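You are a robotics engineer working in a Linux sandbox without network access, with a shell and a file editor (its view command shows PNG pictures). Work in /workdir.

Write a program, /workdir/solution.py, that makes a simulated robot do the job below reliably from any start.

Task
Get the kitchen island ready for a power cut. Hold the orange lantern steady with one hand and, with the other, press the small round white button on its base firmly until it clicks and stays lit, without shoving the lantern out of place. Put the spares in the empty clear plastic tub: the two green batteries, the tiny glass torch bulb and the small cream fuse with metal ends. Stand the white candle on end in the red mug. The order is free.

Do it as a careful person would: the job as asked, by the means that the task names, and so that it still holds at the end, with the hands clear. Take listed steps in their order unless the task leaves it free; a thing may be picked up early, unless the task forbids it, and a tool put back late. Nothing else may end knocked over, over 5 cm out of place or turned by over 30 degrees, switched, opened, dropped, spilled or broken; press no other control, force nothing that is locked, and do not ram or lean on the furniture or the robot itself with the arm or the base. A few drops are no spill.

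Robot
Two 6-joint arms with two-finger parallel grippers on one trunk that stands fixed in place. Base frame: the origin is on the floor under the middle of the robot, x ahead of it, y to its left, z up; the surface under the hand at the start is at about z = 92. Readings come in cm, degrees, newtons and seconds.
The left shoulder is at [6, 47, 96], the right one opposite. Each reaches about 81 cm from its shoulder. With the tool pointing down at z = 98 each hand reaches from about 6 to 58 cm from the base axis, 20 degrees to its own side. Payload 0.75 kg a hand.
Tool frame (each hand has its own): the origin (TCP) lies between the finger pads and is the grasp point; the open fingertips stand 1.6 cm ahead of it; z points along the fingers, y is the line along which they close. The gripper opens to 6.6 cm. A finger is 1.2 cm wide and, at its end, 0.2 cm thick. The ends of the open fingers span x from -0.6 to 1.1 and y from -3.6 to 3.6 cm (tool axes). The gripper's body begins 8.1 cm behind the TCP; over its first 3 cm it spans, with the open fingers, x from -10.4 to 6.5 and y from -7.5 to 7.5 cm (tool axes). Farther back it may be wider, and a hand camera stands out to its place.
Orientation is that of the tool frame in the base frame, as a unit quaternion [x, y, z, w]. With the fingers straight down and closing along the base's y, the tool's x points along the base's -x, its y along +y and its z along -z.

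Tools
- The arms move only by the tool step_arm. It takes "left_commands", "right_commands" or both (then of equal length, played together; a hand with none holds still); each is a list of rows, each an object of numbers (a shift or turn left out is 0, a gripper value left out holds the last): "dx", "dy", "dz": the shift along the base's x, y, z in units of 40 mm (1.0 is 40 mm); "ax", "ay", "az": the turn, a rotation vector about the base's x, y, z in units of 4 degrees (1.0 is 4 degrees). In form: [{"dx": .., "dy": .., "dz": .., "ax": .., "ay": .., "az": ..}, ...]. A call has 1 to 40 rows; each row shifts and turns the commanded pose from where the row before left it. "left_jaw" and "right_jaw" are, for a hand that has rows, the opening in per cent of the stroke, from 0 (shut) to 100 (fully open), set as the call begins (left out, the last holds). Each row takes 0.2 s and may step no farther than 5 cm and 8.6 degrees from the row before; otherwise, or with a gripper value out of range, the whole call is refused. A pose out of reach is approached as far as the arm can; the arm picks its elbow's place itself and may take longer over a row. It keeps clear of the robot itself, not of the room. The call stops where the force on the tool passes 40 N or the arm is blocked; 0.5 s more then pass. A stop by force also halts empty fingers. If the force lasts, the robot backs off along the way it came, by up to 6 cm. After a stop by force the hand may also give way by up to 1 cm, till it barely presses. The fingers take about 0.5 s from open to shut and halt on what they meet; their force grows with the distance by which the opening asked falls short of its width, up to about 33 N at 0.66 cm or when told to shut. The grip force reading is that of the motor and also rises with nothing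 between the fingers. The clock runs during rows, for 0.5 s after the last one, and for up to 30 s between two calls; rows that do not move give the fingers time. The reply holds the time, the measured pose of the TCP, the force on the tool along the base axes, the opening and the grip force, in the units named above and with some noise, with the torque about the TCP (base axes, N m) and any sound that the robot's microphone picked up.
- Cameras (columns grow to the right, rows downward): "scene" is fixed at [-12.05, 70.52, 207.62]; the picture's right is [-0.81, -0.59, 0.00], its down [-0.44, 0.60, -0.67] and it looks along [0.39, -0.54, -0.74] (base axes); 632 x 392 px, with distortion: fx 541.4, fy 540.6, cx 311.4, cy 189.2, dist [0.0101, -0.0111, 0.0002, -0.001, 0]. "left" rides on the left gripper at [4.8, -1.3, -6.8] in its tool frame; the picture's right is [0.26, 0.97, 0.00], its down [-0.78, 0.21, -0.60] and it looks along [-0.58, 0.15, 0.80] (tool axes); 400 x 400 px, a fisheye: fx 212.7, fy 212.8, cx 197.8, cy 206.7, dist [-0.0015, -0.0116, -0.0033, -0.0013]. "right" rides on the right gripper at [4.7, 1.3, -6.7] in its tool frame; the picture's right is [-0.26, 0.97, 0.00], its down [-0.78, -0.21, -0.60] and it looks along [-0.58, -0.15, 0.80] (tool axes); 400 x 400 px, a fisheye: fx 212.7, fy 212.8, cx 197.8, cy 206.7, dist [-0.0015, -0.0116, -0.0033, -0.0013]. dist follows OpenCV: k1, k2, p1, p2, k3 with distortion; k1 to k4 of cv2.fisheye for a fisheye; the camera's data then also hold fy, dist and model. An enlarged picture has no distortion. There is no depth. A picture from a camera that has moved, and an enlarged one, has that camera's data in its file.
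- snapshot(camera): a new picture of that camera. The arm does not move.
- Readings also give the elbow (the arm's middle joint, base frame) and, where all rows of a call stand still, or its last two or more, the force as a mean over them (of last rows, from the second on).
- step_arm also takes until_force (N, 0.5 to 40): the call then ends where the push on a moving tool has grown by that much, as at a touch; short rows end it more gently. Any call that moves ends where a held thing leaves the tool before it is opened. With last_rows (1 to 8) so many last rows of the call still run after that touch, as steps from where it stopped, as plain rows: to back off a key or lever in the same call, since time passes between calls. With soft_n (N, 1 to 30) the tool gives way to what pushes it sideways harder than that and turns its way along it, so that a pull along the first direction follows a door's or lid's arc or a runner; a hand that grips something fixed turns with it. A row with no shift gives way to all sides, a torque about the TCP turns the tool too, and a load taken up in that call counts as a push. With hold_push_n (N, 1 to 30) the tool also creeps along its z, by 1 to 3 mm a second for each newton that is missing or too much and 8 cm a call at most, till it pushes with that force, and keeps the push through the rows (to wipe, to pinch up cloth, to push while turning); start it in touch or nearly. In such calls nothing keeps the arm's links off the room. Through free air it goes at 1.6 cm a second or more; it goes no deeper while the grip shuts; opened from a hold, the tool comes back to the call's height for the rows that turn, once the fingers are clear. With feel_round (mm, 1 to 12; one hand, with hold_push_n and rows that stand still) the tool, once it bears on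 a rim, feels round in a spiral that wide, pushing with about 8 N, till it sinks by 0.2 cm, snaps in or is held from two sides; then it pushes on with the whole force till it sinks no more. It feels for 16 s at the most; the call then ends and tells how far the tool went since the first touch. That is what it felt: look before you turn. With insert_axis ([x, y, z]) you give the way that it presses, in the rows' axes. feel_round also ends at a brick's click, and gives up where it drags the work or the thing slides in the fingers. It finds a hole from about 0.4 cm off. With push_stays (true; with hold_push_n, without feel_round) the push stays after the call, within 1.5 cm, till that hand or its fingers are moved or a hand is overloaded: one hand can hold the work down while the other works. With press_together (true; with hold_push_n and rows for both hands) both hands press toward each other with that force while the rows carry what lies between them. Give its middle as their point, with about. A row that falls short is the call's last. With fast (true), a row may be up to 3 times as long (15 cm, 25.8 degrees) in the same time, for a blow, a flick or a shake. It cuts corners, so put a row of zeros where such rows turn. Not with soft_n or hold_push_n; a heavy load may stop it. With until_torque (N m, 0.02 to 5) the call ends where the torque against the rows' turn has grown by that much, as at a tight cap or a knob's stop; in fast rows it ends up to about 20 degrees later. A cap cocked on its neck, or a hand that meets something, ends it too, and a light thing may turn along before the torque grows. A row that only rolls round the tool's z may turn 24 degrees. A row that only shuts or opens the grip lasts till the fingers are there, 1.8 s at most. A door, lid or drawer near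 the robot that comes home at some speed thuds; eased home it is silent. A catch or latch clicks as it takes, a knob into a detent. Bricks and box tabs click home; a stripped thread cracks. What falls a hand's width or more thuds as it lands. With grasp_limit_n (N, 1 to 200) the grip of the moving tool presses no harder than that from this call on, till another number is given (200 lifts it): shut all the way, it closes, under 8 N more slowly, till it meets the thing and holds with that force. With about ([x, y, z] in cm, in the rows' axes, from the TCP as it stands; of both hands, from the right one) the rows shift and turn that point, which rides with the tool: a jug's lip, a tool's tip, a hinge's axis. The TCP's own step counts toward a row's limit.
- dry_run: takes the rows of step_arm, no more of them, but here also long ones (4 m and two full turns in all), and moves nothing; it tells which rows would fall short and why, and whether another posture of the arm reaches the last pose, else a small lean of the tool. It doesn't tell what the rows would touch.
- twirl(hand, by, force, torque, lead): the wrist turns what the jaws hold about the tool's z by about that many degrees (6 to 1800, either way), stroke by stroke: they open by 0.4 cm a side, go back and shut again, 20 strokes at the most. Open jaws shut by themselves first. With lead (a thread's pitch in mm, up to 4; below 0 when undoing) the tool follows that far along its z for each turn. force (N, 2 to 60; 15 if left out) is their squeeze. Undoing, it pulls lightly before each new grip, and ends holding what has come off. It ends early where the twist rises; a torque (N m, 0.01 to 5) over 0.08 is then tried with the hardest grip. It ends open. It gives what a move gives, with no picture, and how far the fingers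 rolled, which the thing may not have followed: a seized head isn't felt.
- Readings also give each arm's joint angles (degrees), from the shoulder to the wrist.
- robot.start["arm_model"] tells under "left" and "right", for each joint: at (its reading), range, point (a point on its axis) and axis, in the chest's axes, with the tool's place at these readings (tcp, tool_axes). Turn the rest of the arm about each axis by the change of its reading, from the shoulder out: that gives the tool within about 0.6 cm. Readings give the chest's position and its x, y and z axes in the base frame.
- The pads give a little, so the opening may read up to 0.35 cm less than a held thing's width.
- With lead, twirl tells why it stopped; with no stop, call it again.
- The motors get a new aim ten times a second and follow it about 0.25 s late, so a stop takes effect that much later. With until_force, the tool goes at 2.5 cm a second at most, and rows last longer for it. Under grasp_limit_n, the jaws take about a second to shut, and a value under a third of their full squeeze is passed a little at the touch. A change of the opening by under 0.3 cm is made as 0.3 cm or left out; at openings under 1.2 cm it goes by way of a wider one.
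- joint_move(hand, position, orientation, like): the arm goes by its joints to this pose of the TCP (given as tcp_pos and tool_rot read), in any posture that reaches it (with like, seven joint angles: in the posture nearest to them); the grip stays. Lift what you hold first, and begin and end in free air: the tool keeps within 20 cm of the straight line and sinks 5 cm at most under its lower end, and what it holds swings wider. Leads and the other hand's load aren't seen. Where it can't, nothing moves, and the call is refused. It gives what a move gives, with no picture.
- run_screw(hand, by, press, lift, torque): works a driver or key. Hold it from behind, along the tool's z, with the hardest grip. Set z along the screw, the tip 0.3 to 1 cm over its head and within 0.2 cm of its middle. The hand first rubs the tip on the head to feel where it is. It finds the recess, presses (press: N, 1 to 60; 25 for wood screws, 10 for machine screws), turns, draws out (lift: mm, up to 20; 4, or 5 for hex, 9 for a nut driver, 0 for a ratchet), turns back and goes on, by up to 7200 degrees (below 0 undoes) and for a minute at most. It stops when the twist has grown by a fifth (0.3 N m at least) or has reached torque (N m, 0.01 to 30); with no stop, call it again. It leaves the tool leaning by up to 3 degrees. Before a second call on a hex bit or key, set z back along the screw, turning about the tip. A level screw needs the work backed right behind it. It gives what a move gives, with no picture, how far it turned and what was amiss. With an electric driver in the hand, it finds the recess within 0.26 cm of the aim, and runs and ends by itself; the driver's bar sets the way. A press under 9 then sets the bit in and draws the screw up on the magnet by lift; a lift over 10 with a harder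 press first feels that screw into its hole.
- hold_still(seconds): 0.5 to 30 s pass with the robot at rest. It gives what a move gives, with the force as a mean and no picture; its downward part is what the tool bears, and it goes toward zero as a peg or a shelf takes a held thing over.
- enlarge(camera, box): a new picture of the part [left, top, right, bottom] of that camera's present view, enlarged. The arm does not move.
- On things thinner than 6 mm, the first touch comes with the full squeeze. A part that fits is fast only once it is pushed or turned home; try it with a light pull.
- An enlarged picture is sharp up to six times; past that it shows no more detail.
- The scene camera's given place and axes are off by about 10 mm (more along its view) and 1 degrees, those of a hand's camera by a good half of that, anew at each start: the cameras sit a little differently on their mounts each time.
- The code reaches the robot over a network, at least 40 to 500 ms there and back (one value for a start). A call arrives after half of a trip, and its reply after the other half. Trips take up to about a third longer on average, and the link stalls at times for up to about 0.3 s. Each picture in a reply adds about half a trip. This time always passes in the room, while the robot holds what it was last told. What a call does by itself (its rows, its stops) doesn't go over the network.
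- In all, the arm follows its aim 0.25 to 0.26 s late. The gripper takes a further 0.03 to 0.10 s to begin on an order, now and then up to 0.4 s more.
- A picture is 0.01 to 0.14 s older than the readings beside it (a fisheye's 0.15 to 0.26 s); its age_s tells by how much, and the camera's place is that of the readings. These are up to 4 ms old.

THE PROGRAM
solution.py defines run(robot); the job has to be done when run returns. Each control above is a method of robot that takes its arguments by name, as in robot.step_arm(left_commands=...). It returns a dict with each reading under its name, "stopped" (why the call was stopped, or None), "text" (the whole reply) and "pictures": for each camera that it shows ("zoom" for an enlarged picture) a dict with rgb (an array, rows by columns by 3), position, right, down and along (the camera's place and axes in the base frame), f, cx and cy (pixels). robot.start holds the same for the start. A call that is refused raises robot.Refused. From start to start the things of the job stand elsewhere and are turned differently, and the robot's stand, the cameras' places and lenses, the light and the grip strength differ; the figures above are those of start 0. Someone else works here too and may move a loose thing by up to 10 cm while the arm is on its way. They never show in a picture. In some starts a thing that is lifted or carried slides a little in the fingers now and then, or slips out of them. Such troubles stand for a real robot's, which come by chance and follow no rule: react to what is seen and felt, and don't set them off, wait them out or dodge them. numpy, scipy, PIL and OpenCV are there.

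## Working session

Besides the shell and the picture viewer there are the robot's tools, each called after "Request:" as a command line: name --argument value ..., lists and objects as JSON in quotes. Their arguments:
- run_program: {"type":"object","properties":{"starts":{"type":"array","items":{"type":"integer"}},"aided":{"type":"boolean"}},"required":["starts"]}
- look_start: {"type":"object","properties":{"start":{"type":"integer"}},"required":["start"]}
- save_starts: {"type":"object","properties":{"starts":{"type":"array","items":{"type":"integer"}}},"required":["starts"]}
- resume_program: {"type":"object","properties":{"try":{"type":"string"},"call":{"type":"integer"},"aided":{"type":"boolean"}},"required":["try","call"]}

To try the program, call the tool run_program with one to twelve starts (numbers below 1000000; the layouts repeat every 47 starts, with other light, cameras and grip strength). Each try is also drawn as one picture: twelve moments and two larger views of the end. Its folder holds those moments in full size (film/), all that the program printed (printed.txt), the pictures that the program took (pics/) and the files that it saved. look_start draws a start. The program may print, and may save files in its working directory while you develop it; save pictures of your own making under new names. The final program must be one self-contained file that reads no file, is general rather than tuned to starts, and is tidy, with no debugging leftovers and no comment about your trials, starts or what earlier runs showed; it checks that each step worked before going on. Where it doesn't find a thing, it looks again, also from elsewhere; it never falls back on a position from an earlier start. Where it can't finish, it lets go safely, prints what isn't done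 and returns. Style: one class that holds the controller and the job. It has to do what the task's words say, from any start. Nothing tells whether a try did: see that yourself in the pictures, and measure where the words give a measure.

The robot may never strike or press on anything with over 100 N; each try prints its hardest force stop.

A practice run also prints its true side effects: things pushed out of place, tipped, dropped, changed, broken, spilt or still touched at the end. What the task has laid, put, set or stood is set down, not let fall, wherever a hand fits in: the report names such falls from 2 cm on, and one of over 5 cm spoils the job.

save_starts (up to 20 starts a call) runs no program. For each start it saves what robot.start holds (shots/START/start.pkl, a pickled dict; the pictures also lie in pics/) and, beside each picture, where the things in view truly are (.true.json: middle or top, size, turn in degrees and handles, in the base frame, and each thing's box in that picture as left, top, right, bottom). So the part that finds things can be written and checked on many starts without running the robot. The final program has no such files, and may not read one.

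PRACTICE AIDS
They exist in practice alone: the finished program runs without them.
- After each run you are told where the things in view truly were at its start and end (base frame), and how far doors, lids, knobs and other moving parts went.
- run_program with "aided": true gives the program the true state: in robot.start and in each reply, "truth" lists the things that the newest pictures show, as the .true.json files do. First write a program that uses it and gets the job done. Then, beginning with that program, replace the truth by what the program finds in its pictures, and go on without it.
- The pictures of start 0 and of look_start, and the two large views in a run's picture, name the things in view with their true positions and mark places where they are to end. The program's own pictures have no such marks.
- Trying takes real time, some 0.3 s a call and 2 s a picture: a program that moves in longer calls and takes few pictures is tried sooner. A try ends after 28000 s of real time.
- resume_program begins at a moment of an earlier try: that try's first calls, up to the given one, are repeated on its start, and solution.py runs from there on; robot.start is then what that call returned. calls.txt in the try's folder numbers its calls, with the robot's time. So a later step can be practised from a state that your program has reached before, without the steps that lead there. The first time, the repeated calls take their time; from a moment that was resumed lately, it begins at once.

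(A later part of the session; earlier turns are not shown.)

```bash
cd /workdir; cat src/00_head.py src/40_ctrl.py
```

```text
"""Gets the kitchen island ready for a power cut.

The scene camera's pictures are joined into a chart of the worktop's grain.
Each hand picture is matched to that chart, which tells where the hand truly
is. Things are found by fitting simple solids to their colours and edges, and
every move is planned against those solids.

Lengths are in cm, angles in degrees and forces in N, all in the base frame.
"""
from types import SimpleNamespace

import cv2
import numpy as np
from scipy.optimize import least_squares
from scipy.spatial.transform import Rotation

TOP = 92.0                              # height of the worktop
UP = np.array([0.0, 0.0, 1.0])
DOWN = np.diag([-1.0, 1.0, -1.0])       # the tool, pointing straight down
CELL = 0.12                             # size of a cell of the chart
CHART_LOW = np.array([20.0, -80.0])
CHART_SHAPE = (600, 1320)
WORK_LOW, WORK_HIGH = np.array([28.0, -62.0]), np.array([74.0, 60.0])
FREE_DEPTH = 28.0                       # of the worktop's front strip, which holds only the job's things

STROKE = 6.6                            # full opening of a gripper
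TIP = np.array([0.25, 0.0, 1.6])        # middle of the fingertips, tool frame
TIP_HALF_WIDTH = 0.5
JOINT_SPREAD = np.array([1.5, 1.0, 1.0, 4.0, 1.5, 2.0])    # likely errors of the joints' readings
STIFFNESS = np.array([6.0, 2.6, 7.0, 1.2, 0.9, 0.4])       # of the joints, N m a degree
JOINT_WEIGHTS = np.array([2.0, 1.5, 1.2, 0.5, 0.7, 0.3])   # how much each joint's turn sweeps
POSE_SPREAD = np.array([0.2, 0.2, 0.2, 0.5, 0.5, 0.5])     # likely errors of the pose once those are known

BAR = 26.2                              # height of the lantern's handle
BUTTON = np.array([0.0, -6.6, 4.5])     # middle of the button's face, lantern frame
TUB_STRAIGHT, TUB_CORNER, TUB_HEIGHT = 3.7, 2.2, 7.0
TUB_FLOOR, MUG_FLOOR = 0.4, 0.6
RELIEF = 6.0                            # share of the lantern's weight that a hand takes up to move it


class Setback(Exception):
    """A step did not work and may be tried afresh."""


# ----------------------------------------------------------------- the job

class PowerCutJob:
    """Drives both arms, keeps track of the things and does the job."""

    def __init__(self, robot):
        self.robot, self.reply = robot, robot.start
        self.random = np.random.default_rng(0)
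        self.arms = [make_arm(name, robot.start) for name in ("left", "right")]
        for arm in self.arms:
            camera, (tcp, tool) = make_view(robot.start["pictures"][arm.name]), self.read_pose(arm)
            arm.lens, arm.lens_axes = (camera.position - tcp) @ tool, tool.T @ camera.axes
        self.scene_error = np.zeros(6)
        self.chart = np.zeros(CHART_SHAPE, np.float32)
        self.edge = WORK_LOW[0]
        self.things, self.last_seen, self.vain_searches, self.let_go = [], {}, [], None
        self.lantern_place, self.misses, self.clicked = None, 0, False

    # -- readings

    def call(self, control, **arguments):
        """Uses one of the robot's controls and keeps its readings. A click at the held lantern is its button's."""
        reply = getattr(self.robot, control)(**arguments)
        if "left_tcp_pos" in reply:
            self.reply = reply
        if "click" in str(reply.get("heard")) and any(map(self.holds_lantern, self.arms)):
            self.clicked = True
        return reply

    def other(self, arm):
        return self.arms[arm is self.arms[0]]

    def holds_lantern(self, arm):
        return arm.held is not None and arm.held.thing.kind == "lantern"

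    def width(self, arm):
        return self.reply[f"{arm.name}_width"]

    def read_pose(self, arm):
        return (np.array(self.reply[f"{arm.name}_tcp_pos"]),
                Rotation.from_quat(self.reply[f"{arm.name}_tool_rot"]).as_matrix())

    def read_joints(self, arm, pose=None):
        """The motors' angles, refined by the tool's pose, which reads more finely."""
        q = np.array(self.reply[f"{arm.name}_joint angles"])[arm.joints] * arm.sense
        fine = inverse(arm, *(pose or self.read_pose(arm)), np.sign(q[4]))
        return fine if np.abs(fine - q).max() < 1.0 else q

    def joints(self, arm):
        return self.read_joints(arm) + arm.offsets

    def pose(self, arm, q=None):
        """The best estimate of the tool's true pose."""
        tcp, tool = forward(arm, self.joints(arm) if q is None else q)
        return tcp + arm.slip[:3], turn(arm.slip[3:]) @ tool

    def solve(self, arm, tcp, tool, branch):
        return inverse(arm, tcp - arm.slip[:3], turn(-arm.slip[3:]) @ tool, branch)

    # -- moving

    def send(self, arm, aims, rest=1, **options):
        """Leads the aim through some joint angles, the first of which it is at."""
        tcp, tool = forward(arm, np.array(aims))
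        steps = np.hstack([np.diff(tcp, axis=0), turn_between(tool[:-1], tool[1:])]) if len(aims) > 1 else []
        rows = []
        for step in steps:
            parts = int(max(length(step[:3]) / 4.8, length(step[3:]) / 8.3)) + 1
            rows += [dict(zip(("dx", "dy", "dz", "ax", "ay", "az"), (step / 4 / parts).tolist()))] * parts
        rows += [{"dx": 0.0}] * rest
        for first in range(0, len(rows), 40):
            reply = self.call("step_arm", **{f"{arm.name}_commands": rows[first:first + 40]}, **options)
            if reply["stopped"]:
                for each in self.arms:      # a stop puts the aims where the arms are
                    each.burden, each.way = np.zeros(3), np.zeros(6)
                    each.aim = self.aim_for(each, self.joints(each))
                raise Setback(f"the {arm.name} arm was stopped: {reply['stopped']}")
        return reply

    def aim_for(self, arm, q):
        """The aim that brings the soft joints to a posture, against their friction and the arm's burden."""
        return q - arm.offsets + trail(arm, q, arm.way) + joint_torques(arm, q, arm.burden) / STIFFNESS

    def drive(self, arm, path, pace=2.8, **options):
        """Follows a path of joint angles through free air at some cm a row."""
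        last = turned = self.joints(arm)
        aims = [self.aim_for(arm, last)]
        for goal in path:
            tcp, tool = forward(arm, np.linspace(last, goal, 9))
            extent = max(length(np.diff(tcp, axis=0)).sum(), length(turn_between(tool[:-1], tool[1:])).sum() / 2.4,
                         np.abs(goal - last).max() / 2.8)
            for q in np.linspace(last, goal, int(extent / pace) + 2)[1:]:
                clear = np.abs(q - turned) > 0.08
                arm.way, turned = np.where(clear, np.sign(q - turned), arm.way), np.where(clear, q, turned)
                aims.append(self.aim_for(arm, q))
            last = goal
        self.send(arm, aims, **options)
        arm.aim = self.aim_for(arm, self.joints(arm))

    def calibrate_friction(self, arm):
        """Rocks all joints a little and sets the leads by the motion that is lost on turning back."""
        middle, lost = self.joints(arm), []
        for way in (1, -1, 1):
            goal = middle + way * np.array([1.2, -1.8, 2.0, 2.0, 2.0, 2.0])
            self.drive(arm, [goal], pace=0.7)
            lost.append((goal - self.joints(arm)) / (trail(arm, middle, arm.way) - trail(arm, middle, -arm.way)))
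        arm.friction = np.clip(0.9 * arm.friction * (1 + np.mean(lost[1:], axis=0)), 0.2, 1.6)

    def shift_aim(self, arm, aim):
        """Moves an arm's aim, whether or not the joints can follow."""
        aims, arm.aim = np.linspace(arm.aim, aim, 4), aim
        return self.send(arm, aims, rest=2)

    def bear(self, arm, force, q):
        """Makes the fingertips exert a force on what they touch at a posture, or less if the strain reads high."""
        change = joint_torques(arm, q, force - arm.burden)
        arm.way = np.where(np.abs(change) > 0.02, np.sign(change), arm.way)
        for arm.burden in np.linspace(arm.burden, force, 2 + int(length(force - arm.burden) / 5) * force.any())[1:]:
            if length(self.shift_aim(arm, self.aim_for(arm, q))[f"{arm.name}_mean force"]) > 24:
                break

    def line(self, arm, q, tcp, tool, count=None):
        """Joint angles along the straight way from a posture to a tool pose."""
        start, facing = self.pose(arm, q)
        swing = turn_between(facing, tool)
        count = count or int(max(length(tcp - start), length(swing) / 3)) + 1
        share = np.linspace(0, 1, count + 1)[1:, None]
        return self.solve(arm, start + share * (tcp - start), turn(share * swing) @ facing, np.sign(q[4]))

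    def glide(self, arm, tcp, tool, within=0.4, pace=1.0):
        """Moves the tool straight to a pose, leg by leg, and corrects what the soft joints leave over."""
        owed = np.zeros(6)
        for _ in range(len(self.line(arm, self.joints(arm), tcp, tool)) // 3 + 3):
            here = self.joints(arm)
            path = self.line(arm, here, tcp, tool)[:4]
            if np.abs(np.diff(np.vstack([here, path]), axis=0)).max() > 25:
                raise Setback(f"the {arm.name} arm cannot move straight there")
            self.drive(arm, path, pace)
            (reached, facing), owed = self.pose(arm), owed + path[-1] - self.joints(arm)
            if length(reached - self.pose(arm, self.joints(arm) + owed)[0]) > 1.8:
                self.send(arm, [arm.aim + owed, arm.aim])
                raise Setback(f"something is in the {arm.name} hand's way")
            if length(reached - tcp) < within and length(turn_between(facing, tool)) < 8 * within:
                break

    def withdraw(self, arm):
        """Takes a hand back out the way it went in, at the second try if need be."""
        way_out, arm.way_out = arm.way_out, None
        if way_out:
            try:
                self.glide(arm, *way_out, within=0.8)
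            except Setback:
                self.glide(arm, *way_out, within=0.8)

    def set_jaw(self, arm, opening, force=200):
        """Opens or shuts a gripper and gives the width it comes to."""
        self.send(arm, [self.joints(arm)], rest=6 if force < 200 else 3, grasp_limit_n=force,
                  **{f"{arm.name}_jaw": float(np.clip(100 * opening / STROKE, 0, 100))})
        arm.opening = self.width(arm)
        return arm.opening

    # -- planning

    def solids(self, arm, without=()):
        """All that an arm has to keep clear of, but for the worktop. A lost thing may be anywhere round its place."""
        other = self.other(arm)
        lost = [cylinder(spot, spot + 9 * UP, 15) for kind, spot in self.last_seen.items()
                if kind in TALL and self.missing(kind) and kind not in self.vain_searches]
        return arm_solids(other, self.joints(other)) + [MAST] + self.standing(without) + lost

    def standing(self, without=()):
        """The solids that stand on the worktop."""
        back = back_of_worktop(self.edge)
        for thing in self.things:
            if thing.kind != "lantern" and thing.centre[0] > self.edge + FREE_DEPTH - 5:
                back = eased(back, thing.centre + 4 * UP, 6)
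        return [back] + [solid for thing in self.besides(without) for solid in thing_solids(thing)]

    def besides(self, without):
        return [thing for thing in self.things if not any(thing is left_out for left_out in without)]

    def gaps(self, arm, q, solids, opening=None):
        """The gaps that postures leave to each of the solids, to the worktop and to the arm itself.

        The hand counts as it is, or as empty if an opening is given. Its fingertips may near the worktop.
        """
        load = arm.held.spheres if arm.held and opening is None else None
        centres, radii = arm_spheres(arm, q, arm.opening if opening is None else opening, load)
        surface = eased(worktop, forward(arm, q)[0][..., None, :])
        return np.array([clearance(centres, radii, [solid]) for solid in solids + [surface]]
                        + [own_gap(arm, q, centres, radii) + 1.5])

    def gap(self, arm, q, solids, opening=None):
        return self.gaps(arm, q, solids, opening).min(0)

    def route(self, arm, goal, margin=2.5):
        """A clear path of straight legs in joint space, or None. Near its ends it may be as tight as they are."""
        start, solids = self.joints(arm), self.solids(arm)
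        ends = np.array([start, goal])
        end_tcps, end_gaps = forward(arm, ends)[0], self.gaps(arm, ends, solids)

        def clear(a, b):
            q = np.linspace(a, b, int(np.abs(b - a).max() / 2.5) + 3)
            tcp = forward(arm, q)[0]
            away = length(tcp[:, None] - end_tcps)
            allowed = np.minimum(margin, (end_gaps[:, None] - 0.3 + 0.12 * away).min(2))
            needed = np.maximum(allowed.min(0), np.minimum(allowed, 0.8))
            inward = np.minimum(self.edge + 4 if arm.held else 10, (end_tcps[:, 0] - 2 + 0.1 * away).min(1))
            upward = np.minimum(TOP + 11, (end_tcps[:, 2] - 1.5 + 0.15 * away).min(1))
            return ((tcp[:, 0] > inward) & (tcp[:, 2] > upward)).all() and (self.gaps(arm, q, solids) > needed).all()

        def apart(a, b):
            return length(JOINT_WEIGHTS * (a - b))

        def link(paths, via):
            nearest = sorted(paths[1:], key=lambda path: apart(path[-1], via))[:2]
            return next((path + [via] for path in paths[:1] + nearest if clear(path[-1], via)), None)

        if clear(start, goal):
            return [goal]
        outward, homeward = [[start]], [[goal]]
        for spread in (12, 25, 8, 45):
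            share = np.clip(self.random.uniform(-0.2, 1.2, (500, 1)), 0, 1)
            vias = start + share * (goal - start) + self.random.normal(0, spread, (500, 6)) / JOINT_WEIGHTS
            vias = vias[comfort(arm, vias) > 0]
            vias = vias[self.gap(arm, vias, solids) > margin]
            for via in vias[np.argsort(apart(vias, start) + apart(vias, goal))][:50]:
                out, back = link(outward, via), link(homeward, via)
                if out and back:
                    return out[1:] + back[-2::-1]
                outward, homeward = outward + [out] * bool(out), homeward + [back] * bool(back)
        return None

    def travel(self, arm, goal, path=None):
        """Moves an arm to a posture by a clear way."""
        path = path or self.route(arm, goal)
        if path is None:
            raise Setback(f"the {arm.name} arm has no clear way")
        self.drive(arm, path)
        if np.abs(self.joints(arm) - goal).max() > 8:
            motor = goal - arm.offsets
            tcp, tool = forward(arm, motor)
            self.call("joint_move", hand=arm.name, position=tcp.tolist(),
                      orientation=Rotation.from_matrix(tool).as_quat().tolist(),
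                      like=np.insert(motor * arm.sense, 2, 0).tolist())

    def postures(self, arm, tcp, tool):
        """For each tool pose, the more comfortable of the wrist's two postures, and its comfort."""
        both = np.array([self.solve(arm, tcp, tool, branch) for branch in (1, -1)])
        ease = comfort(arm, both)
        bent_down = (ease[0] > 3) & (np.abs(both[0, ..., 3]) < 125) | (ease[0] >= ease[1])
        return np.where(bent_down[..., None], both[0], both[1]), np.where(bent_down, ease[0], ease[1])

    def reach_costs(self, arm, tcp, tool, back, strength=0.0):
        """The postures on the straight way to tool poses from a little back, and what their joint angles cost.

        With strength, a bent elbow is worth more: a stretched arm cannot tell force from friction.
        """
        q = self.postures(arm, tcp, tool)[0]
        way = np.array([q] + [self.solve(arm, tcp + share * back, tool, np.sign(q[:, 4])) for share in (0.2, 0.55, 1)])
        ease = np.where(np.abs(np.diff(way, axis=0)).max((0, 2)) < 25, comfort(arm, way).min(0), -1)
        costs = 1.5 * np.exp(-np.abs(ease) / 5) + strength * np.exp((40 - q[:, 2]) / 12) + 0.5 * (q[:, 4] < 0)
        return way, np.where(ease > 0, costs, np.inf)

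    def with_gaps(self, arm, way, costs, solids, opening, most=1500):
        """Adds what the closeness of the solids costs. Only some of the cheaper ways are checked and stay in."""
        tried = np.argsort(costs + 2 * self.random.gumbel(size=len(costs)))[:min(most, np.isfinite(costs).sum())]
        gap = np.zeros(len(costs))
        gap[tried] = np.inf
        for q in way:
            tried = tried[gap[tried] > 0.25]
            gap[tried] = np.minimum(gap[tried], self.gap(arm, q[tried], solids, opening))
        return np.where(gap > 0.25, costs + 5 * np.exp(-np.abs(gap) / 0.7), np.inf)

    def rest_posture(self, arm):
        """The folded posture that hides least of the worktop from the scene camera."""
        swings = np.sign(arm.shoulder[1]) * np.arange(-15, 91, 15)
        postures = np.array([[swing, -35, 95, 0, 100, 0] for swing in swings], float)
        camera = self.robot.start["pictures"]["scene"]["position"]
        rays = unit(plane_grid(WORK_LOW, (WORK_HIGH - WORK_LOW).astype(int) // 4, cell=4).reshape(-1, 3) - camera)
        centres, radii = arm_spheres(arm, postures, STROKE)
        miss = length(np.cross((centres - camera)[:, :, None], rays)) - radii[:, None]
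        return postures[np.argmin((miss < 2).any(1).sum(1) + np.abs(swings) / 15)]

    def park(self, arm):
        """Folds an arm away, unless it holds something."""
        goal = self.rest_posture(arm)
        if not arm.held and np.abs(self.joints(arm) - goal).max() > 12:
            self.travel(arm, goal)
```

```bash
cd /workdir; cat src/50_see.py src/60_track.py
```

```text
    # -- seeing

    def mask_arms(self, view, own=None):
        """Marks the robot's arms as hiding the room, then takes the view's colour balance."""
        for arm in self.arms:
            q = self.joints(arm)
            load = arm.held.spheres if arm.held else np.zeros((0, 4))
            centres, radii = arm_spheres(arm, q, arm.opening, load)
            if arm is own:
                tcp, tool = self.pose(arm)
                for side in (-1, 1):
                    paint(view.seen, project(view, tcp + finger_outline(side, arm.opening) @ tool.T), 0)
                first = len(radii) - len(load)
                centres, radii = np.vstack([centres[:8], centres[first:]]), np.r_[radii[:8], radii[first:]]
            for centre, radius in zip(centres, radii + 0.6 * (arm is not own)):
                if unit(centre - view.position) @ view.axes[:, 2] > 0.3:
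                    paint(view.seen, project(view, ring(centre, centre - view.position, 1.15 * radius, 12)), 0)
        if view.model == "fisheye":
            rows, cols = np.indices(view.seen.shape)
            off_centre = np.hypot(cols - view.centre[0], rows - view.centre[1])
            view.seen[(off_centre > view.focal[0]) | (rows > view.centre[1] + 0.58 * view.focal[1])] = 0
        view.seen = grow(view.seen, -2)
        view.white = worktop_colour(view)
        return view

    def scene_picture(self, picture):
        return moved(make_view(picture), self.scene_error)

    def scene_view(self, points, detail=0.09):
        """One view of some points, joined from enlargements that resolve detail cm."""
        whole = self.scene_picture(self.robot.start["pictures"]["scene"])
        size = np.array(whole.rgb.shape[1::-1])
        zoom = np.clip(np.median(length(points - whole.position)) / whole.focal[0] / detail, 1.2, 5.8)
        pixels = np.clip(project(whole, points.reshape(-1, 3)), 0, size - 1)
        pixels = pixels[((pixels > 0) & (pixels < size - 1)).all(1)]
        if not len(pixels):
            return None
        tile, low, high = size / zoom, pixels.min(0) - 2, pixels.max(0) + 2
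        tiles = []
        for top in spaced(low[1], high[1], tile[1]):
            row = pixels[(pixels[:, 1] >= top) & (pixels[:, 1] <= top + tile[1]), 0]
            for left in spaced(row.min() - 2, row.max() + 2, tile[0]) if len(row) else ():
                corner = np.clip([left, top], 0, size - tile)
                box = np.round(np.r_[corner, corner + tile]).astype(int).tolist()
                tiles.append(self.scene_picture(self.call("enlarge", camera="scene", box=box)["pictures"]["zoom"]))
        return self.mask_arms(tiles[0] if len(tiles) == 1 else mosaic(tiles, whole))

    def hand_picture(self, arm, picture):
        """A hand camera's picture, placed where the camera is thought to be."""
        view = make_view(picture)
        view.read_axes, read_tool = view.axes, view.axes @ arm.lens_axes.T
        view.motors = self.read_joints(arm, (view.position - read_tool @ arm.lens, read_tool))
        tcp, tool = self.pose(arm, view.motors + arm.offsets)
        view.position, view.axes = tcp + tool @ (arm.lens + arm.lens_error), tool @ arm.lens_axes
        view.arm, view.points = arm, None
        return self.mask_arms(view, arm)

    def magnified(self, view, point, radius):
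        """An enlargement round a point of the view that a hand camera has just taken."""
        half = np.clip(radius * view.focal[0] / length(point - view.position), 34, 150)
        middle = np.clip(project(view, point), half, view.rgb.shape[0] - half)
        box = np.round(np.r_[middle - half, middle + half]).astype(int).tolist()
        zoom = make_view(self.call("enlarge", camera=view.arm.name, box=box)["pictures"]["zoom"])
        zoom.position, zoom.axes = view.position, view.axes @ view.read_axes.T @ zoom.axes
        return self.mask_arms(zoom, view.arm)

    def tool_of(self, view):
        """The tool's pose, from the pose of its camera."""
        tool = view.axes @ view.arm.lens_axes.T
        return view.position - tool @ (view.arm.lens + view.arm.lens_error), tool

    def learn_pose(self, view):
        """Refits an arm's joint offsets to all its registered views, and keeps what the newest leaves over."""
        arm = view.arm
        arm.fixes.append((view.motors, *self.tool_of(view)))
        motors, tcps, tools = (np.array(part) for part in zip(*arm.fixes))

        def misfit(offsets):
            tcp, tool = forward(arm, motors + offsets)
            return np.hstack([tcps - tcp, turn_between(tool, tools)])

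        arm.offsets = least_squares(lambda x: np.r_[(misfit(x) / POSE_SPREAD).ravel(), x / JOINT_SPREAD],
                                    arm.offsets, loss="soft_l1").x
        arm.slip = misfit(arm.offsets)[-1]

    def extend_chart(self, view):
        """Adds what a view shows of the grain where the chart has none yet."""
        found = grain(view)
        if found is not None:
            window, points, _, pattern, _ = found
            slope = 2.2 if view.model is None else 1.2
            steep = length((points - view.position)[..., :2]) < slope * (view.position[2] - TOP)
            blank = (self.chart[window] == 0) & (points[..., 0] > self.edge + 0.6)
            self.chart[window] = np.where(blank & steep, pattern, self.chart[window])

    def glance(self, arm):
        return self.hand_picture(arm, self.call("snapshot", camera=arm.name)["pictures"][arm.name])

    def snap(self, arm):
        """Takes a hand picture and, where the chart allows, corrects the hand's pose by it."""
        view = self.glance(arm)
        fixed = register(self.chart, view, 1.0 if len(arm.fixes) > 2 else 2.5)
        if fixed is None:
            return view
        self.learn_pose(fixed)
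        if fixed.position[2] > TOP + 14:
            self.extend_chart(fixed)
        return fixed

    def vantage(self, arm, point, distance, toward=-UP, slant=30, without=()):
        """A posture from which the hand camera sees a point well, looking roughly along toward, or None."""
        count = 2500
        rays = unit(toward + self.random.normal(0, np.radians(slant) / 1.5, (count, 3)))
        beside_fingers = unit(arm.lens_axes @ [0, -0.42, 1])
        tools = frame(rays, self.random.normal(size=(count, 3))) @ frame(beside_fingers, [0, 1.0, 0]).T
        lenses = point - rays * distance * self.random.uniform(0.9, 1.25, (count, 1))
        q, ease = self.postures(arm, lenses - tools @ arm.lens, tools)
        cost = length(rays - toward) * 60 / slant + effort(self.joints(arm), q) + 0.1 * np.maximum(12 - ease, 0)
        sights = np.linspace(point - 2.5 * rays, lenses, 25, axis=1)
        order = np.argsort(cost)
        order = order[((ease > 2) & (clearance(sights, 0, self.standing(without)) > 0.7))[order]][:700]
        order = order[self.gap(arm, q[order], self.solids(arm)) > 3] if len(order) else order
        return q[order[0]] if len(order) else None

    def look_at(self, arm, point, distance, **options):
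        """Brings a hand camera to see a point and takes a picture, or gives None."""
        for _ in range(2):
            posture = self.vantage(arm, point, distance, **options)
            path = None if posture is None else self.route(arm, posture)
            if path is not None:
                self.travel(arm, posture, path)
                return self.snap(arm)
        return None

    # -- the first survey

    def survey(self):
        """Charts the worktop, calibrates the cameras and finds the things."""
        glimpses = [self.hand_picture(arm, self.robot.start["pictures"][arm.name]) for arm in self.arms]
        for arm in self.arms:
            folded = self.rest_posture(arm)
            self.drive(arm, [np.r_[self.joints(arm)[0], folded[1:]], folded])
        scene = self.scene_view(plane_grid(WORK_LOW, (WORK_HIGH - WORK_LOW).astype(int) // 2 + 1, cell=2))
        self.edge = front_edge(scene)
        self.extend_chart(scene)
        self.things = list(filter(None, [self.detect("lantern", [scene])]))
        views = [register(self.chart, view, 3.0) for view in glimpses]
        for arm, glimpse, first in zip(self.arms, glimpses, views[:]):
            if first is not None:
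                self.learn_pose(first)
            own = [glimpse]
            for inward, aside in ((18, 42), (17, 22), (9, 6)):
                spot = at_height([self.edge + inward, aside * np.sign(arm.shoulder[1])], 0)
                own.append(self.look_at(arm, spot, 30))
            self.calibrate_friction(arm)
            self.park(arm)
            own = [view for view in own if view is not None]
            self.calibrate_lens(arm, own)
            views += own[1:]
        self.take_stock(self.calibrate_scene(scene, [view for view in views if view and view.points is not None]))

    def calibrate_lens(self, arm, views):
        """Finds where the hand camera truly sits on its hand."""
        for _ in range(3):
            in_tool = [SimpleNamespace(**{**vars(view), "position": arm.lens, "axes": arm.lens_axes}) for view in views]
            error = camera_offset(in_tool, arm.opening)
            if error is not None:
                arm.lens_error = error
                return
            spot = at_height([self.edge + 8, arm.shoulder[1] * self.random.uniform(0.7, 1.1)], 0)
            views = list(filter(None, views + [self.look_at(arm, spot, 18)]))
        raise Setback(f"the {arm.name} camera does not show the fingertips")

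    def calibrate_scene(self, scene, views):
        """Fits the scene camera's pose to the hand views, redraws the chart and gives all views anew."""
        picks = [np.linspace(0, len(view.points) - 1, 40).astype(int) for view in views]

        def placed(values):
            camera, result = moved(scene, values[:6]), []
            for i, view in enumerate(views):
                arm, first = view.arm, 6 + 6 * (view.arm is self.arms[1])
                tcp, tool = forward(arm, view.motors + values[first:first + 6])
                rays = (view.points[picks[i]] - scene.position) @ scene.axes @ camera.axes.T
                lens = SimpleNamespace(**{**vars(view), "position": tcp + tool @ (arm.lens + arm.lens_error),
                                          "axes": tool @ arm.lens_axes})
                result.append((moved(lens, values[18 + 6 * i:24 + 6 * i]),
                               camera.position + rays * (TOP - camera.position[2]) / rays[:, 2:]))
            return result

        spread = np.r_[np.ones(6), JOINT_SPREAD, JOINT_SPREAD, np.tile(POSE_SPREAD, len(views))]

        def misfit(values):
            errors = [project(view, points) - view.pixels[pick] for (view, points), pick in zip(placed(values), picks)]
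            return np.r_[np.ravel(errors) / 0.7, values / spread]

        start = np.r_[np.zeros(6), self.arms[0].offsets, self.arms[1].offsets, np.zeros(6 * len(views))]
        values = least_squares(misfit, start, method="lm", x_scale=spread, max_nfev=12 * len(start)).x
        self.scene_error = values[:6]
        scene, views = moved(scene, values[:6]), [view for view, _ in placed(values)]
        self.chart[:], self.edge = 0, front_edge(scene)
        for arm in self.arms:
            arm.fixes = []
        for view in [scene] + views:
            self.extend_chart(view)
        for view in views:
            self.learn_pose(view)
        return [scene] + views

    # -- keeping track of the things

    def known(self, kind):
        """The first thing of a kind that is known and not yet where it belongs, or None."""
        return next((thing for thing in self.things if thing.kind.endswith(kind) and not thing.home), None)

    def missing(self, kind):
        """Whether a thing of a kind is neither known to stand somewhere nor in a hand."""
        things = self.things + [arm.held.thing for arm in self.arms if arm.held]
        return sum(thing.kind.endswith(kind) for thing in things) < (2 if kind == "battery" else 1)

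    def contents(self, kind):
        """The things that have been put in the tub or the mug."""
        return [thing for thing in self.things
                if thing.home and kind == ("mug" if thing.kind.endswith("candle") else "tub")]

    def unhidden(self, views, without=(), point=None):
        """Views in which the known things, or those in front of a point, count as unseen."""
        return [hiding(view, [thing for thing in self.besides(without) if point is None or thing.kind == "battery"
                              or length(thing.centre - view.position) < length(point - view.position) + 3])
                for view in views]

    def detect(self, kind, views, point=None, reach=13.0, without=()):
        """Finds a thing of a kind, besides the known ones, near a point or anywhere. Gives None if there is none."""
        deepest = self.edge + FREE_DEPTH + (0 if kind == "tub" else 5)      # the glasses at the back look like a tub
        low, high = np.array([self.edge - 1, WORK_LOW[1]]), np.array([deepest, WORK_HIGH[1]])
        if point is not None:
            low, high = np.maximum(low, point[:2] - reach), np.minimum(high, point[:2] + reach)
        taken = [cylinder(*on(thing, part[:2]), part[2])
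                 for thing in self.besides(without) for part in SHAPES[thing.kind]]
        if not views or (high - low).min() < 1:
            return None
        views = self.unhidden(views, without)
        thing = likeliest(kind, views, low, high, lambda at: clearance(at[..., None, :], 0, taken) > 0.4, self.random)
        if thing is None or thing.score < ENOUGH[kind]:
            return None
        if kind == "lantern" and facing_evidence(thing, views) < 0:
            thing.yaw = wrap(thing.yaw + 180)
        return thing

    def sight(self, kind, views, point, **options):
        """Like detect, but finds a battery whether it stands or lies."""
        shapes = ("battery", "lying battery") if kind.endswith("battery") else (kind,)
        found = [self.detect(shape, views, point, **options) for shape in shapes]
        views = self.unhidden(views, options.get("without", ()))
        return max(filter(None, found), default=None,
                   key=lambda thing: agreement(thing, views) + 0.1 * (thing.kind == "battery"))

    def take_stock(self, views):
        """Finds all things in the views of the survey."""
        self.things = []
        for kind in ("lantern", "mug", "battery", "battery", "tub", "candle", "fuse", "bulb"):
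            self.things += filter(None, [self.detect(kind, views)])

    def review(self, view=None):
        """Notes where a tall thing has been moved to, by a view or a new one of the scene camera."""
        view = view or self.mask_arms(self.scene_picture(self.call("snapshot", camera="scene")["pictures"]["scene"]))
        for thing in self.things:
            if thing.kind in ("lantern", "mug", "battery") and not thing.home:
                if settle(thing, [view], 0.5, self.random).score < 0.6 * ENOUGH[thing.kind]:
                    found = self.detect(thing.kind, [view], thing.centre, without=[thing])
                    if found and found.score > 1.25 * ENOUGH[thing.kind] and length(found.centre - thing.centre) > 2.5:
                        thing.centre, thing.yaw = found.centre, found.yaw

    def search(self, kind):
        """Looks for a thing that is missing: where it was last seen, and then ever more widely."""
        last, views = self.last_seen.get(kind), []
        spots = [] if last is None else [last] * 2
        spots += [at_height([self.edge + self.random.uniform(8, 22), y], 0) for y in (20, -5, 42, -30, -50, 8, -18, 30)]
        for count, spot in enumerate(spots):
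            near = last if count < 2 else None
            for arm in sorted(self.arms, key=lambda arm: length(arm.shoulder - spot))[:1 + (count == 1)]:
                self.park(self.other(arm))
                toward = unit(spot - arm.shoulder + self.random.normal(0, 25, 3) - 90 * UP)
                views += filter(None, [self.look_at(arm, spot, 27, toward=toward)])
            if count in (0, 2):
                self.park(arm)
                corner, size = (WORK_LOW, WORK_HIGH - WORK_LOW) if near is None else (near[:2] - 13, np.full(2, 26))
                views += filter(None, [self.scene_view(plane_grid(corner, size.astype(int) // 2 + 1, cell=2))])
            thing = self.sight(kind, views, near)
            if thing:
                thing.credit = 2 * (last is not None and length(thing.centre - last) < 1.5)
                for content in self.contents(kind):
                    content.centre = content.centre + thing.centre - last
                self.things.append(thing)
                return
        self.vain_searches.append(kind)

    def obtain(self, kind):
        """A thing of a kind that is yet to be dealt with. It is searched for if none is known."""
        if not self.known(kind) and self.vain_searches.count(kind) < 3:
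            self.search(kind)
        if not self.known(kind):
            raise Setback(f"no {kind} is to be seen")
        return self.known(kind)

    def find_obstacles(self):
        """Searches for the missing ones of the things that a hand could knock against."""
        for kind in TALL:
            while self.missing(kind) and kind not in self.vain_searches:
                self.search(kind)

    def forget(self, thing):
        self.things, self.last_seen[thing.kind.split()[-1]] = self.besides([thing]), thing.centre

    def confirm(self, thing, views):
        """Corrects a thing's pose by close views. It is a setback if they do not show it there."""
        inside = self.contents("tub") if thing.kind == "tub" else []
        views = self.unhidden(filter(None, views), [thing] + inside, thing.centre)
        found = settle(thing, views, 0.7, self.random, both_ends=len(views) > 1)
        if found.score > 0.8 * ENOUGH[thing.kind] and length(found.centre - thing.centre) < 2.5:
            thing.centre, thing.yaw = found.centre, found.yaw
        elif thing.credit:
            thing.credit -= 1
        else:
            self.forget(thing)
            raise Setback(f"the {thing.kind} does not show where it was")

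    def overview(self, thing):
        """An enlargement of a thing from the scene camera."""
        reach, height = size_of(thing.kind)[1] + 3, max(part[3][2] for part in LOOKS[thing.kind]) + 2
        corners = [[x, y, z] for x in (-reach, reach) for y in (-reach, reach) for z in (0, height)]
        return self.scene_view(thing.centre + corners, detail=0.13)

    def look_at_end(self, candle, side):
        """A view of one end of the candle from somewhere above, and an enlargement of that end."""
        tip = on(candle, [8 * side, 0, 1.05])
        arm = min(self.arms, key=lambda arm: length(arm.shoulder - tip))
        self.park(self.other(arm))
        view = self.look_at(arm, tip, 15, toward=unit(self.random.normal(-UP, 0.2)), slant=20, without=[candle])
        if view is None:
            raise Setback("the candle's end cannot be seen")
        self.confirm(candle, [view])
        return view, self.magnified(view, on(candle, [8 * side, 0, 1.05]), 2.8)

    def find_wick(self, candle):
        """Looks at both ends of the candle until the wick shows, and makes the candle's x axis point to it."""
        clarity = np.zeros(2)
        for _ in range(4):
            views, ends = zip(*[self.look_at_end(candle, side) for side in (1, -1)])
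            self.confirm(candle, views)
            clarity += [wick_contrast(end, on(candle, [8 * side, 0, 1.05]), side * heading(candle.yaw))
                        for end, side in zip(ends, (1, -1))]
            if clarity.max() > 0.08 + 2 * clarity.min():
                break
        candle.yaw = wrap(candle.yaw + 180 * (clarity[1] > clarity[0]))
```

```bash
cd /workdir; cat src/70_carry.py src/90_main.py src/99_run.py
```

```text
    # -- picking and placing

    def tub_places(self, kind, tub, facings):
        """Random poses for a spare in the tub, what each costs and the way up from it.

        The less room a pose leaves for batteries that are yet to come, the more it costs.
        """
        small, solids, count = kind in SMALL, self.standing()[1:], len(facings)
        drop = 0.35 * small + 3.5 * self.random.random(count) ** 3
        facings = facings @ turn(small * self.random.normal(0, 10, (count, 3)))
        centres, radii = thing_spheres(kind)
        centres = centres @ np.swapaxes(facings, 1, 2)
        lowest = (centres[..., 2] - radii).min(1) if small else 0
        origins = on(tub, np.c_[self.random.uniform(-4, 4, (count, 2)), TUB_FLOOR + drop - lowest])
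        room, below = (room_for(kind, origins - fall * UP, facings, solids) for fall in (0, drop[:, None]))
        costs = (1.3 if small else 2) * drop + 3 * (drop > 1.6) + 4 * np.exp(-np.maximum(below, -0.8) / 0.5)
        costs[drop - lowest > 3.9] = np.inf
        if not any(thing.kind.endswith("battery") for thing in self.contents("tub")):
            spots = on(tub, plane_grid([-3.2, -3.2], (9, 9), TUB_FLOOR - TOP, 0.8).reshape(-1, 3))
            spots = spots[room_for("battery", spots, np.eye(3), solids) > 0.3]
            apart = np.min([length((origins + centre)[:, None, :2] - spots[:, :2])
                            for centre in centres.swapaxes(0, 1)], axis=0)
            left = ramp(apart - radii[0] - GRIPS["battery"][0] / 2, 0.3, 1.3).sum(1)
            costs += 15 * (1 - left / (len(spots) + 1)) if small else 12 * np.exp(-left / 4)
        return origins, facings, np.where(room > 0.25, costs, np.inf), (TUB_HEIGHT + 2.5 - drop[:, None]) * UP

    def mug_places(self, kind, mug, facings):
        """Poses for the candle on its foot in the mug, what each costs and the way up from it."""
        facings = facings @ about(1, -90)
        origins = mug.centre + MUG_FLOOR * UP - facings @ SHAPES[kind][0][0]
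        return origins, facings, np.zeros(len(facings)), np.tile(10.5 * UP, (len(facings), 1))

    def worktop_places(self, kind, worktop, facings):
        """Random poses on the free worktop, what each costs and the way up from it."""
        origins = self.random.uniform([self.edge + 8, -45, TOP], [self.edge + 22, 45, TOP], (len(facings), 3))
        room = room_for(kind, origins, facings, self.standing() + [lambda p: p[..., 0] - self.edge + 1])
        costs = 6 * np.exp(-np.abs(room) / 3) + np.maximum(length(origins - worktop.centre) - 45, 0) / 2
        return origins, facings, np.where(room > 2, costs, np.inf), np.tile(7 * UP, (len(facings), 1))

    def rate_grasps(self, arm, thing, solids, strength=0.0, count=4000, lifting=True):
        """The possible ones of some random grasps, in the thing's own frame, with their ways in and their costs."""
        tcp, tool, cost = grasps(thing.kind, self.random, count, lifting)
        back, facing = 7 * unit(UP - tool[:, 2, 1, None] * tool[..., 1] - tool[..., 2]), about(2, thing.yaw)
        way, reach = self.reach_costs(arm, on(thing, tcp), facing @ tool, back @ facing.T, strength)
        cost = self.with_gaps(arm, way, cost + reach, solids, GRIPS[thing.kind][1], most=max(1500, count // 3))
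        options = SimpleNamespace(tcp=tcp, tool=tool, back=back, way=way.swapaxes(0, 1), cost=cost)
        return among(options, np.isfinite(cost))

    def plan_place(self, arm, thing, grasp, target, count=40000):
        """The cheapest way to set a thing down with one of some grasps: in the tub, in the mug or on the worktop."""
        if not len(grasp.cost):
            return None
        grasp = among(grasp, np.arange(count) % len(grasp.cost))
        places = {"tub": self.tub_places, "mug": self.mug_places, "worktop": self.worktop_places}[target.kind]
        outstretched = bearing(target.centre - arm.shoulder) - bearing(grasp.tool[..., 2])
        facings = about(2, self.random.normal(outstretched, self.random.choice([25, 140], count)))
        origin, facing, cost, back = places(thing.kind, target, facings)
        for tried in arm.held.tried if arm.held else ():
            cost += 6 * np.exp(-(length(origin - tried) / 2.5) ** 2)
        tcp, tool = origin + np.einsum("nij,nj->ni", facing, grasp.tcp), facing @ grasp.tool
        way, reach = self.reach_costs(arm, tcp, tool, back)
        cost = self.with_gaps(arm, way, grasp.cost + cost + reach + effort(grasp.way[:, -1], way[-1]),
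                              self.solids(arm, [thing]), GRIPS[thing.kind][0] + 1, most=count // 5)
        best = cost.argmin()
        return SimpleNamespace(arm=arm, grasp=among(grasp, best), origin=origin[best], tcp=tcp[best], tool=tool[best],
                               back=back[best], posture=way[-1, best], cost=cost[best])

    def approach(self, arm, thing, grasp):
        """Opens the fingers for a thing and brings them to where the way in to a grasp begins."""
        self.park(self.other(arm))
        if abs(self.width(arm) - GRIPS[thing.kind][1]) > 0.3:
            self.set_jaw(arm, GRIPS[thing.kind][1])
        self.travel(arm, grasp.way[-1])

    def close_in(self, arm, thing, grasp, short=0.0):
        """Moves along the way in to a grasp, up to a share of it short of its end."""
        tool = about(2, thing.yaw) @ grasp.tool
        arm.way_out = on(thing, grasp.tcp + grasp.back), tool
        self.glide(arm, on(thing, grasp.tcp + short * grasp.back), tool, 0.4 if short else 0.2)

    def grip(self, arm, thing, grasp):
        """Shuts the fingers on a thing. It is a setback if they do not come to its width."""
        width, opening, force = GRIPS[thing.kind]
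        if not -0.5 < self.set_jaw(arm, 0, force) - width < 0.4:
            self.set_jaw(arm, opening)
            raise Setback(f"the grip on the {thing.kind} failed")
        arm.held = SimpleNamespace(thing=thing, grasp=grasp, width=arm.opening, posture=self.joints(arm),
                                   spheres=np.zeros((0, 4)), tried=[])

    def check_grip(self, arm):
        """It is a setback if the fingers have lost what they held."""
        if arm.held and self.width(arm) < 0.55 * arm.held.width:
            thing, arm.held = arm.held.thing, None
            self.set_jaw(arm, GRIPS[thing.kind][1])
            if thing.kind == "lantern":
                self.bear(arm, np.zeros(3), self.joints(arm))
            else:
                thing.centre, self.let_go = at_height(self.pose(arm)[0], 0), thing
                self.forget(thing)
            raise Setback(f"the {thing.kind} has slipped out of the {arm.name} hand")

    def lower(self, arm, tcp, tool, beyond):
        """Lowers a load to a pose, or some cm beyond it, until it is felt to rest. Gives its height above the pose."""
        self.glide(arm, tcp + 0.9 * UP, tool, within=0.25)
        (here, tool), lag = self.pose(arm), 0
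        while lag < 0.3 and here[2] > tcp[2] - beyond + 0.1:
            goal = here - min(0.45, here[2] - tcp[2] + beyond) * UP
            self.drive(arm, self.line(arm, self.joints(arm), goal, tool), pace=0.5)
            here, tool = self.pose(arm)
            lag = max(lag + here[2] - goal[2] - 0.1, 0)
        self.check_grip(arm)
        return here[2] - tcp[2]

    def release(self, arm, opening):
        """Lets go of the held thing where it is, and notes its pose."""
        (tcp, tool), thing, grasp = self.pose(arm), arm.held.thing, arm.held.grasp
        facing = tool @ grasp.tool.T
        thing.centre, thing.yaw = at_height(tcp - facing @ grasp.tcp, 0), bearing(facing[:, 0])
        self.set_jaw(arm, opening)
        arm.held, self.things = None, self.besides([thing]) + [thing]

    def put(self, arm, target):
        """Sets the held thing down at a target, and tells whether there was a way to."""
        thing, grasp, tried = arm.held.thing, among(arm.held.grasp, None), arm.held.tried
        grasp.way, inside = self.joints(arm)[None, None], target.kind != "worktop"
        place = cheapest([self.plan_place(arm, thing, grasp, target)])
        if place is None or inside and len(tried) > 2:
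            return False
        self.travel(arm, place.posture)
        view, planned = self.snap(arm), target.centre
        if inside:
            self.confirm(target, [view, self.overview(target)])
        tcp = place.tcp + target.centre - planned
        self.check_grip(arm)
        self.glide(arm, tcp + place.back, place.tool, within=0.7)
        arm.way_out = tcp + place.back, place.tool
        tried.append(place.origin)
        height = self.lower(arm, tcp, place.tool, beyond={"candle": 0.9, "battery": 0.2}.get(thing.kind, 0))
        if height > 0.8 and len(tried) == 1:
            raise Setback(f"the {thing.kind} comes to rest too high")
        self.release(arm, STROKE if target.kind == "mug" else GRIPS[thing.kind][0] + 1)
        if inside:
            thing.home, self.let_go = True, thing
        if target.kind == "mug":
            thing.kind, thing.centre = "standing candle", target.centre
        self.withdraw(arm)
        return True

    def pick(self, thing, targets):
        """Takes a thing up so that it can be set down at the first possible one of some targets."""
        if thing.kind == "candle":
            self.find_wick(thing)
        for target in targets:
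            for count in (4000, 40000):
                options = ((arm, self.rate_grasps(arm, thing, self.solids(arm), count=count)) for arm in self.arms)
                plan = cheapest(self.plan_place(arm, thing, grasp, target) for arm, grasp in options)
                if plan:
                    return self.take(plan.arm, thing, plan.grasp)
        raise Setback(f"no hand can take the {thing.kind}")

    def take(self, arm, thing, grasp):
        """Closes in on a thing, checking its place on the way, grips it and lifts it."""
        self.approach(arm, thing, grasp)
        for short in (0.45, 0):
            self.confirm(thing, [self.snap(arm)])
            self.close_in(arm, thing, grasp, short)
        self.grip(arm, thing, grasp)
        centres, radii = thing_spheres(thing.kind)
        arm.held.spheres, self.things = np.c_[(centres - grasp.tcp) @ grasp.tool, radii], self.besides([thing])
        self.withdraw(arm)
        self.check_grip(arm)
        return arm

    def deliver(self, kind, container, count=1):
        """Sees to it that a container holds count things of a kind.

        A thing goes by way of the worktop if it needs another grip or the other arm.
        """
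        container = self.obtain(container)
        self.check_delivery(container)
        self.find_obstacles()
        while sum(thing.kind.endswith(kind) for thing in self.contents(container.kind)) < count:
            nearby = worktop_before(min(self.arms, key=lambda arm: length(arm.shoulder - container.centre)))
            laden = next((arm for arm in self.arms if arm.held), None)
            arm = laden or self.pick(self.obtain(kind), [container, nearby])
            if not self.put(arm, container):
                self.put(arm, nearby)
                raise Setback(f"the {kind} has to be gripped anew")
            self.check_delivery(container)

    def look_into(self, container):
        """Views of a container from a hand above it and from the scene camera. Corrects its pose by them."""
        arm = min(self.arms, key=lambda arm: length(self.pose(arm)[0] - container.centre))
        above = self.look_at(arm, container.centre + 4 * UP, 18, slant=20,
                             without=[container] + self.contents(container.kind))
        self.park(arm)
        views = [view for view in (above, self.overview(container)) if view]
        self.confirm(container, views)
        return views

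    def shows_inside(self, thing, container, views):
        """Whether views show a thing in a container. Notes where it has come to rest."""
        found = self.sight("standing candle" if container.kind == "mug" else thing.kind, views, container.centre,
                           reach=4.8 if container.kind == "tub" else 2.8, without=[thing, container])
        if found:
            thing.kind, thing.centre, thing.yaw = found.kind, found.centre, found.yaw
        return bool(found)

    def check_delivery(self, container):
        """Looks for the thing that last left a hand, if that was at a container.

        One that slipped has to show inside. One that was set down inside may be hidden, but must not show outside.
        """
        thing = self.let_go
        if thing and length(thing.centre - container.centre) < 12:
            views = self.look_into(container)
            self.let_go = None
            if self.shows_inside(thing, container, views):
                thing.home, self.things = True, self.besides([thing]) + [thing]
            elif thing.home:
                stray = self.sight(thing.kind.split()[-1], views, container.centre)
                if stray and stray.score > 1.2 * ENOUGH[stray.kind]:
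                    self.things = self.besides([thing]) + [stray]
                    raise Setback(f"the {stray.kind} lies beside the {container.kind}")
            for other in self.contents(container.kind):
                if other is not thing:
                    self.shows_inside(other, container, views)
        self.let_go = None

    def unload(self):
        """Sets down on the worktop whatever the hands still hold."""
        for arm in self.arms:
            if arm.held and not self.put(arm, worktop_before(arm)):
                raise Setback(f"there is no room for the {arm.held.thing.kind}")

    # -- the job as a whole

    def recover(self):
        """Brings the hands clear of the things and the empty ones to rest, and looks for things that have moved."""
        self.call("hold_still", seconds=1.0)
        for arm in sorted(self.arms, key=lambda arm: arm.held is not None):
            self.check_grip(arm)
            if self.holds_lantern(arm):
                self.let_go_of_handle(arm)
            self.withdraw(arm)
        for arm in self.arms:
            self.park(arm)
        self.review()

    def attempt(self, step, *arguments, tries=7):
        """Carries out a step, afresh after each setback, and tells whether it worked."""
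        for _ in range(tries):
            try:
                if self.things:
                    self.recover()
                step(*arguments)
                return True
            except Exception as trouble:
                self.report(trouble)
        return False

    def report(self, trouble):
        print(f"Setback: {trouble}.")

    def run(self):
        """Does the whole job, comes back once to the steps that failed, and prints what is not done."""
        steps = {"put the fuse in the tub": (self.deliver, "fuse", "tub"),
                 "put the bulb in the tub": (self.deliver, "bulb", "tub"),
                 "put one battery in the tub": (self.deliver, "battery", "tub"),
                 "put the other battery in the tub": (self.deliver, "battery", "tub", 2),
                 "stand the candle in the mug": (self.deliver, "candle", "mug"),
                 "light the lantern": (self.light_lantern,)}
        undone = list(steps)
        if self.attempt(self.survey, tries=3):
            for name in 2 * undone:
                if name in undone and self.attempt(*steps[name]):
                    undone.remove(name)
                elif name in undone and not self.attempt(self.unload):
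                    break
            if not self.attempt(self.restore_lantern, tries=12):
                undone.append("put the lantern back as it stood")
            if not self.attempt(self.unload, tries=12):
                undone.append("clear the hands")
        print("Not done: " + "; ".join(undone) + "." if undone else "The job is done.")


def run(robot):
    PowerCutJob(robot).run()
```

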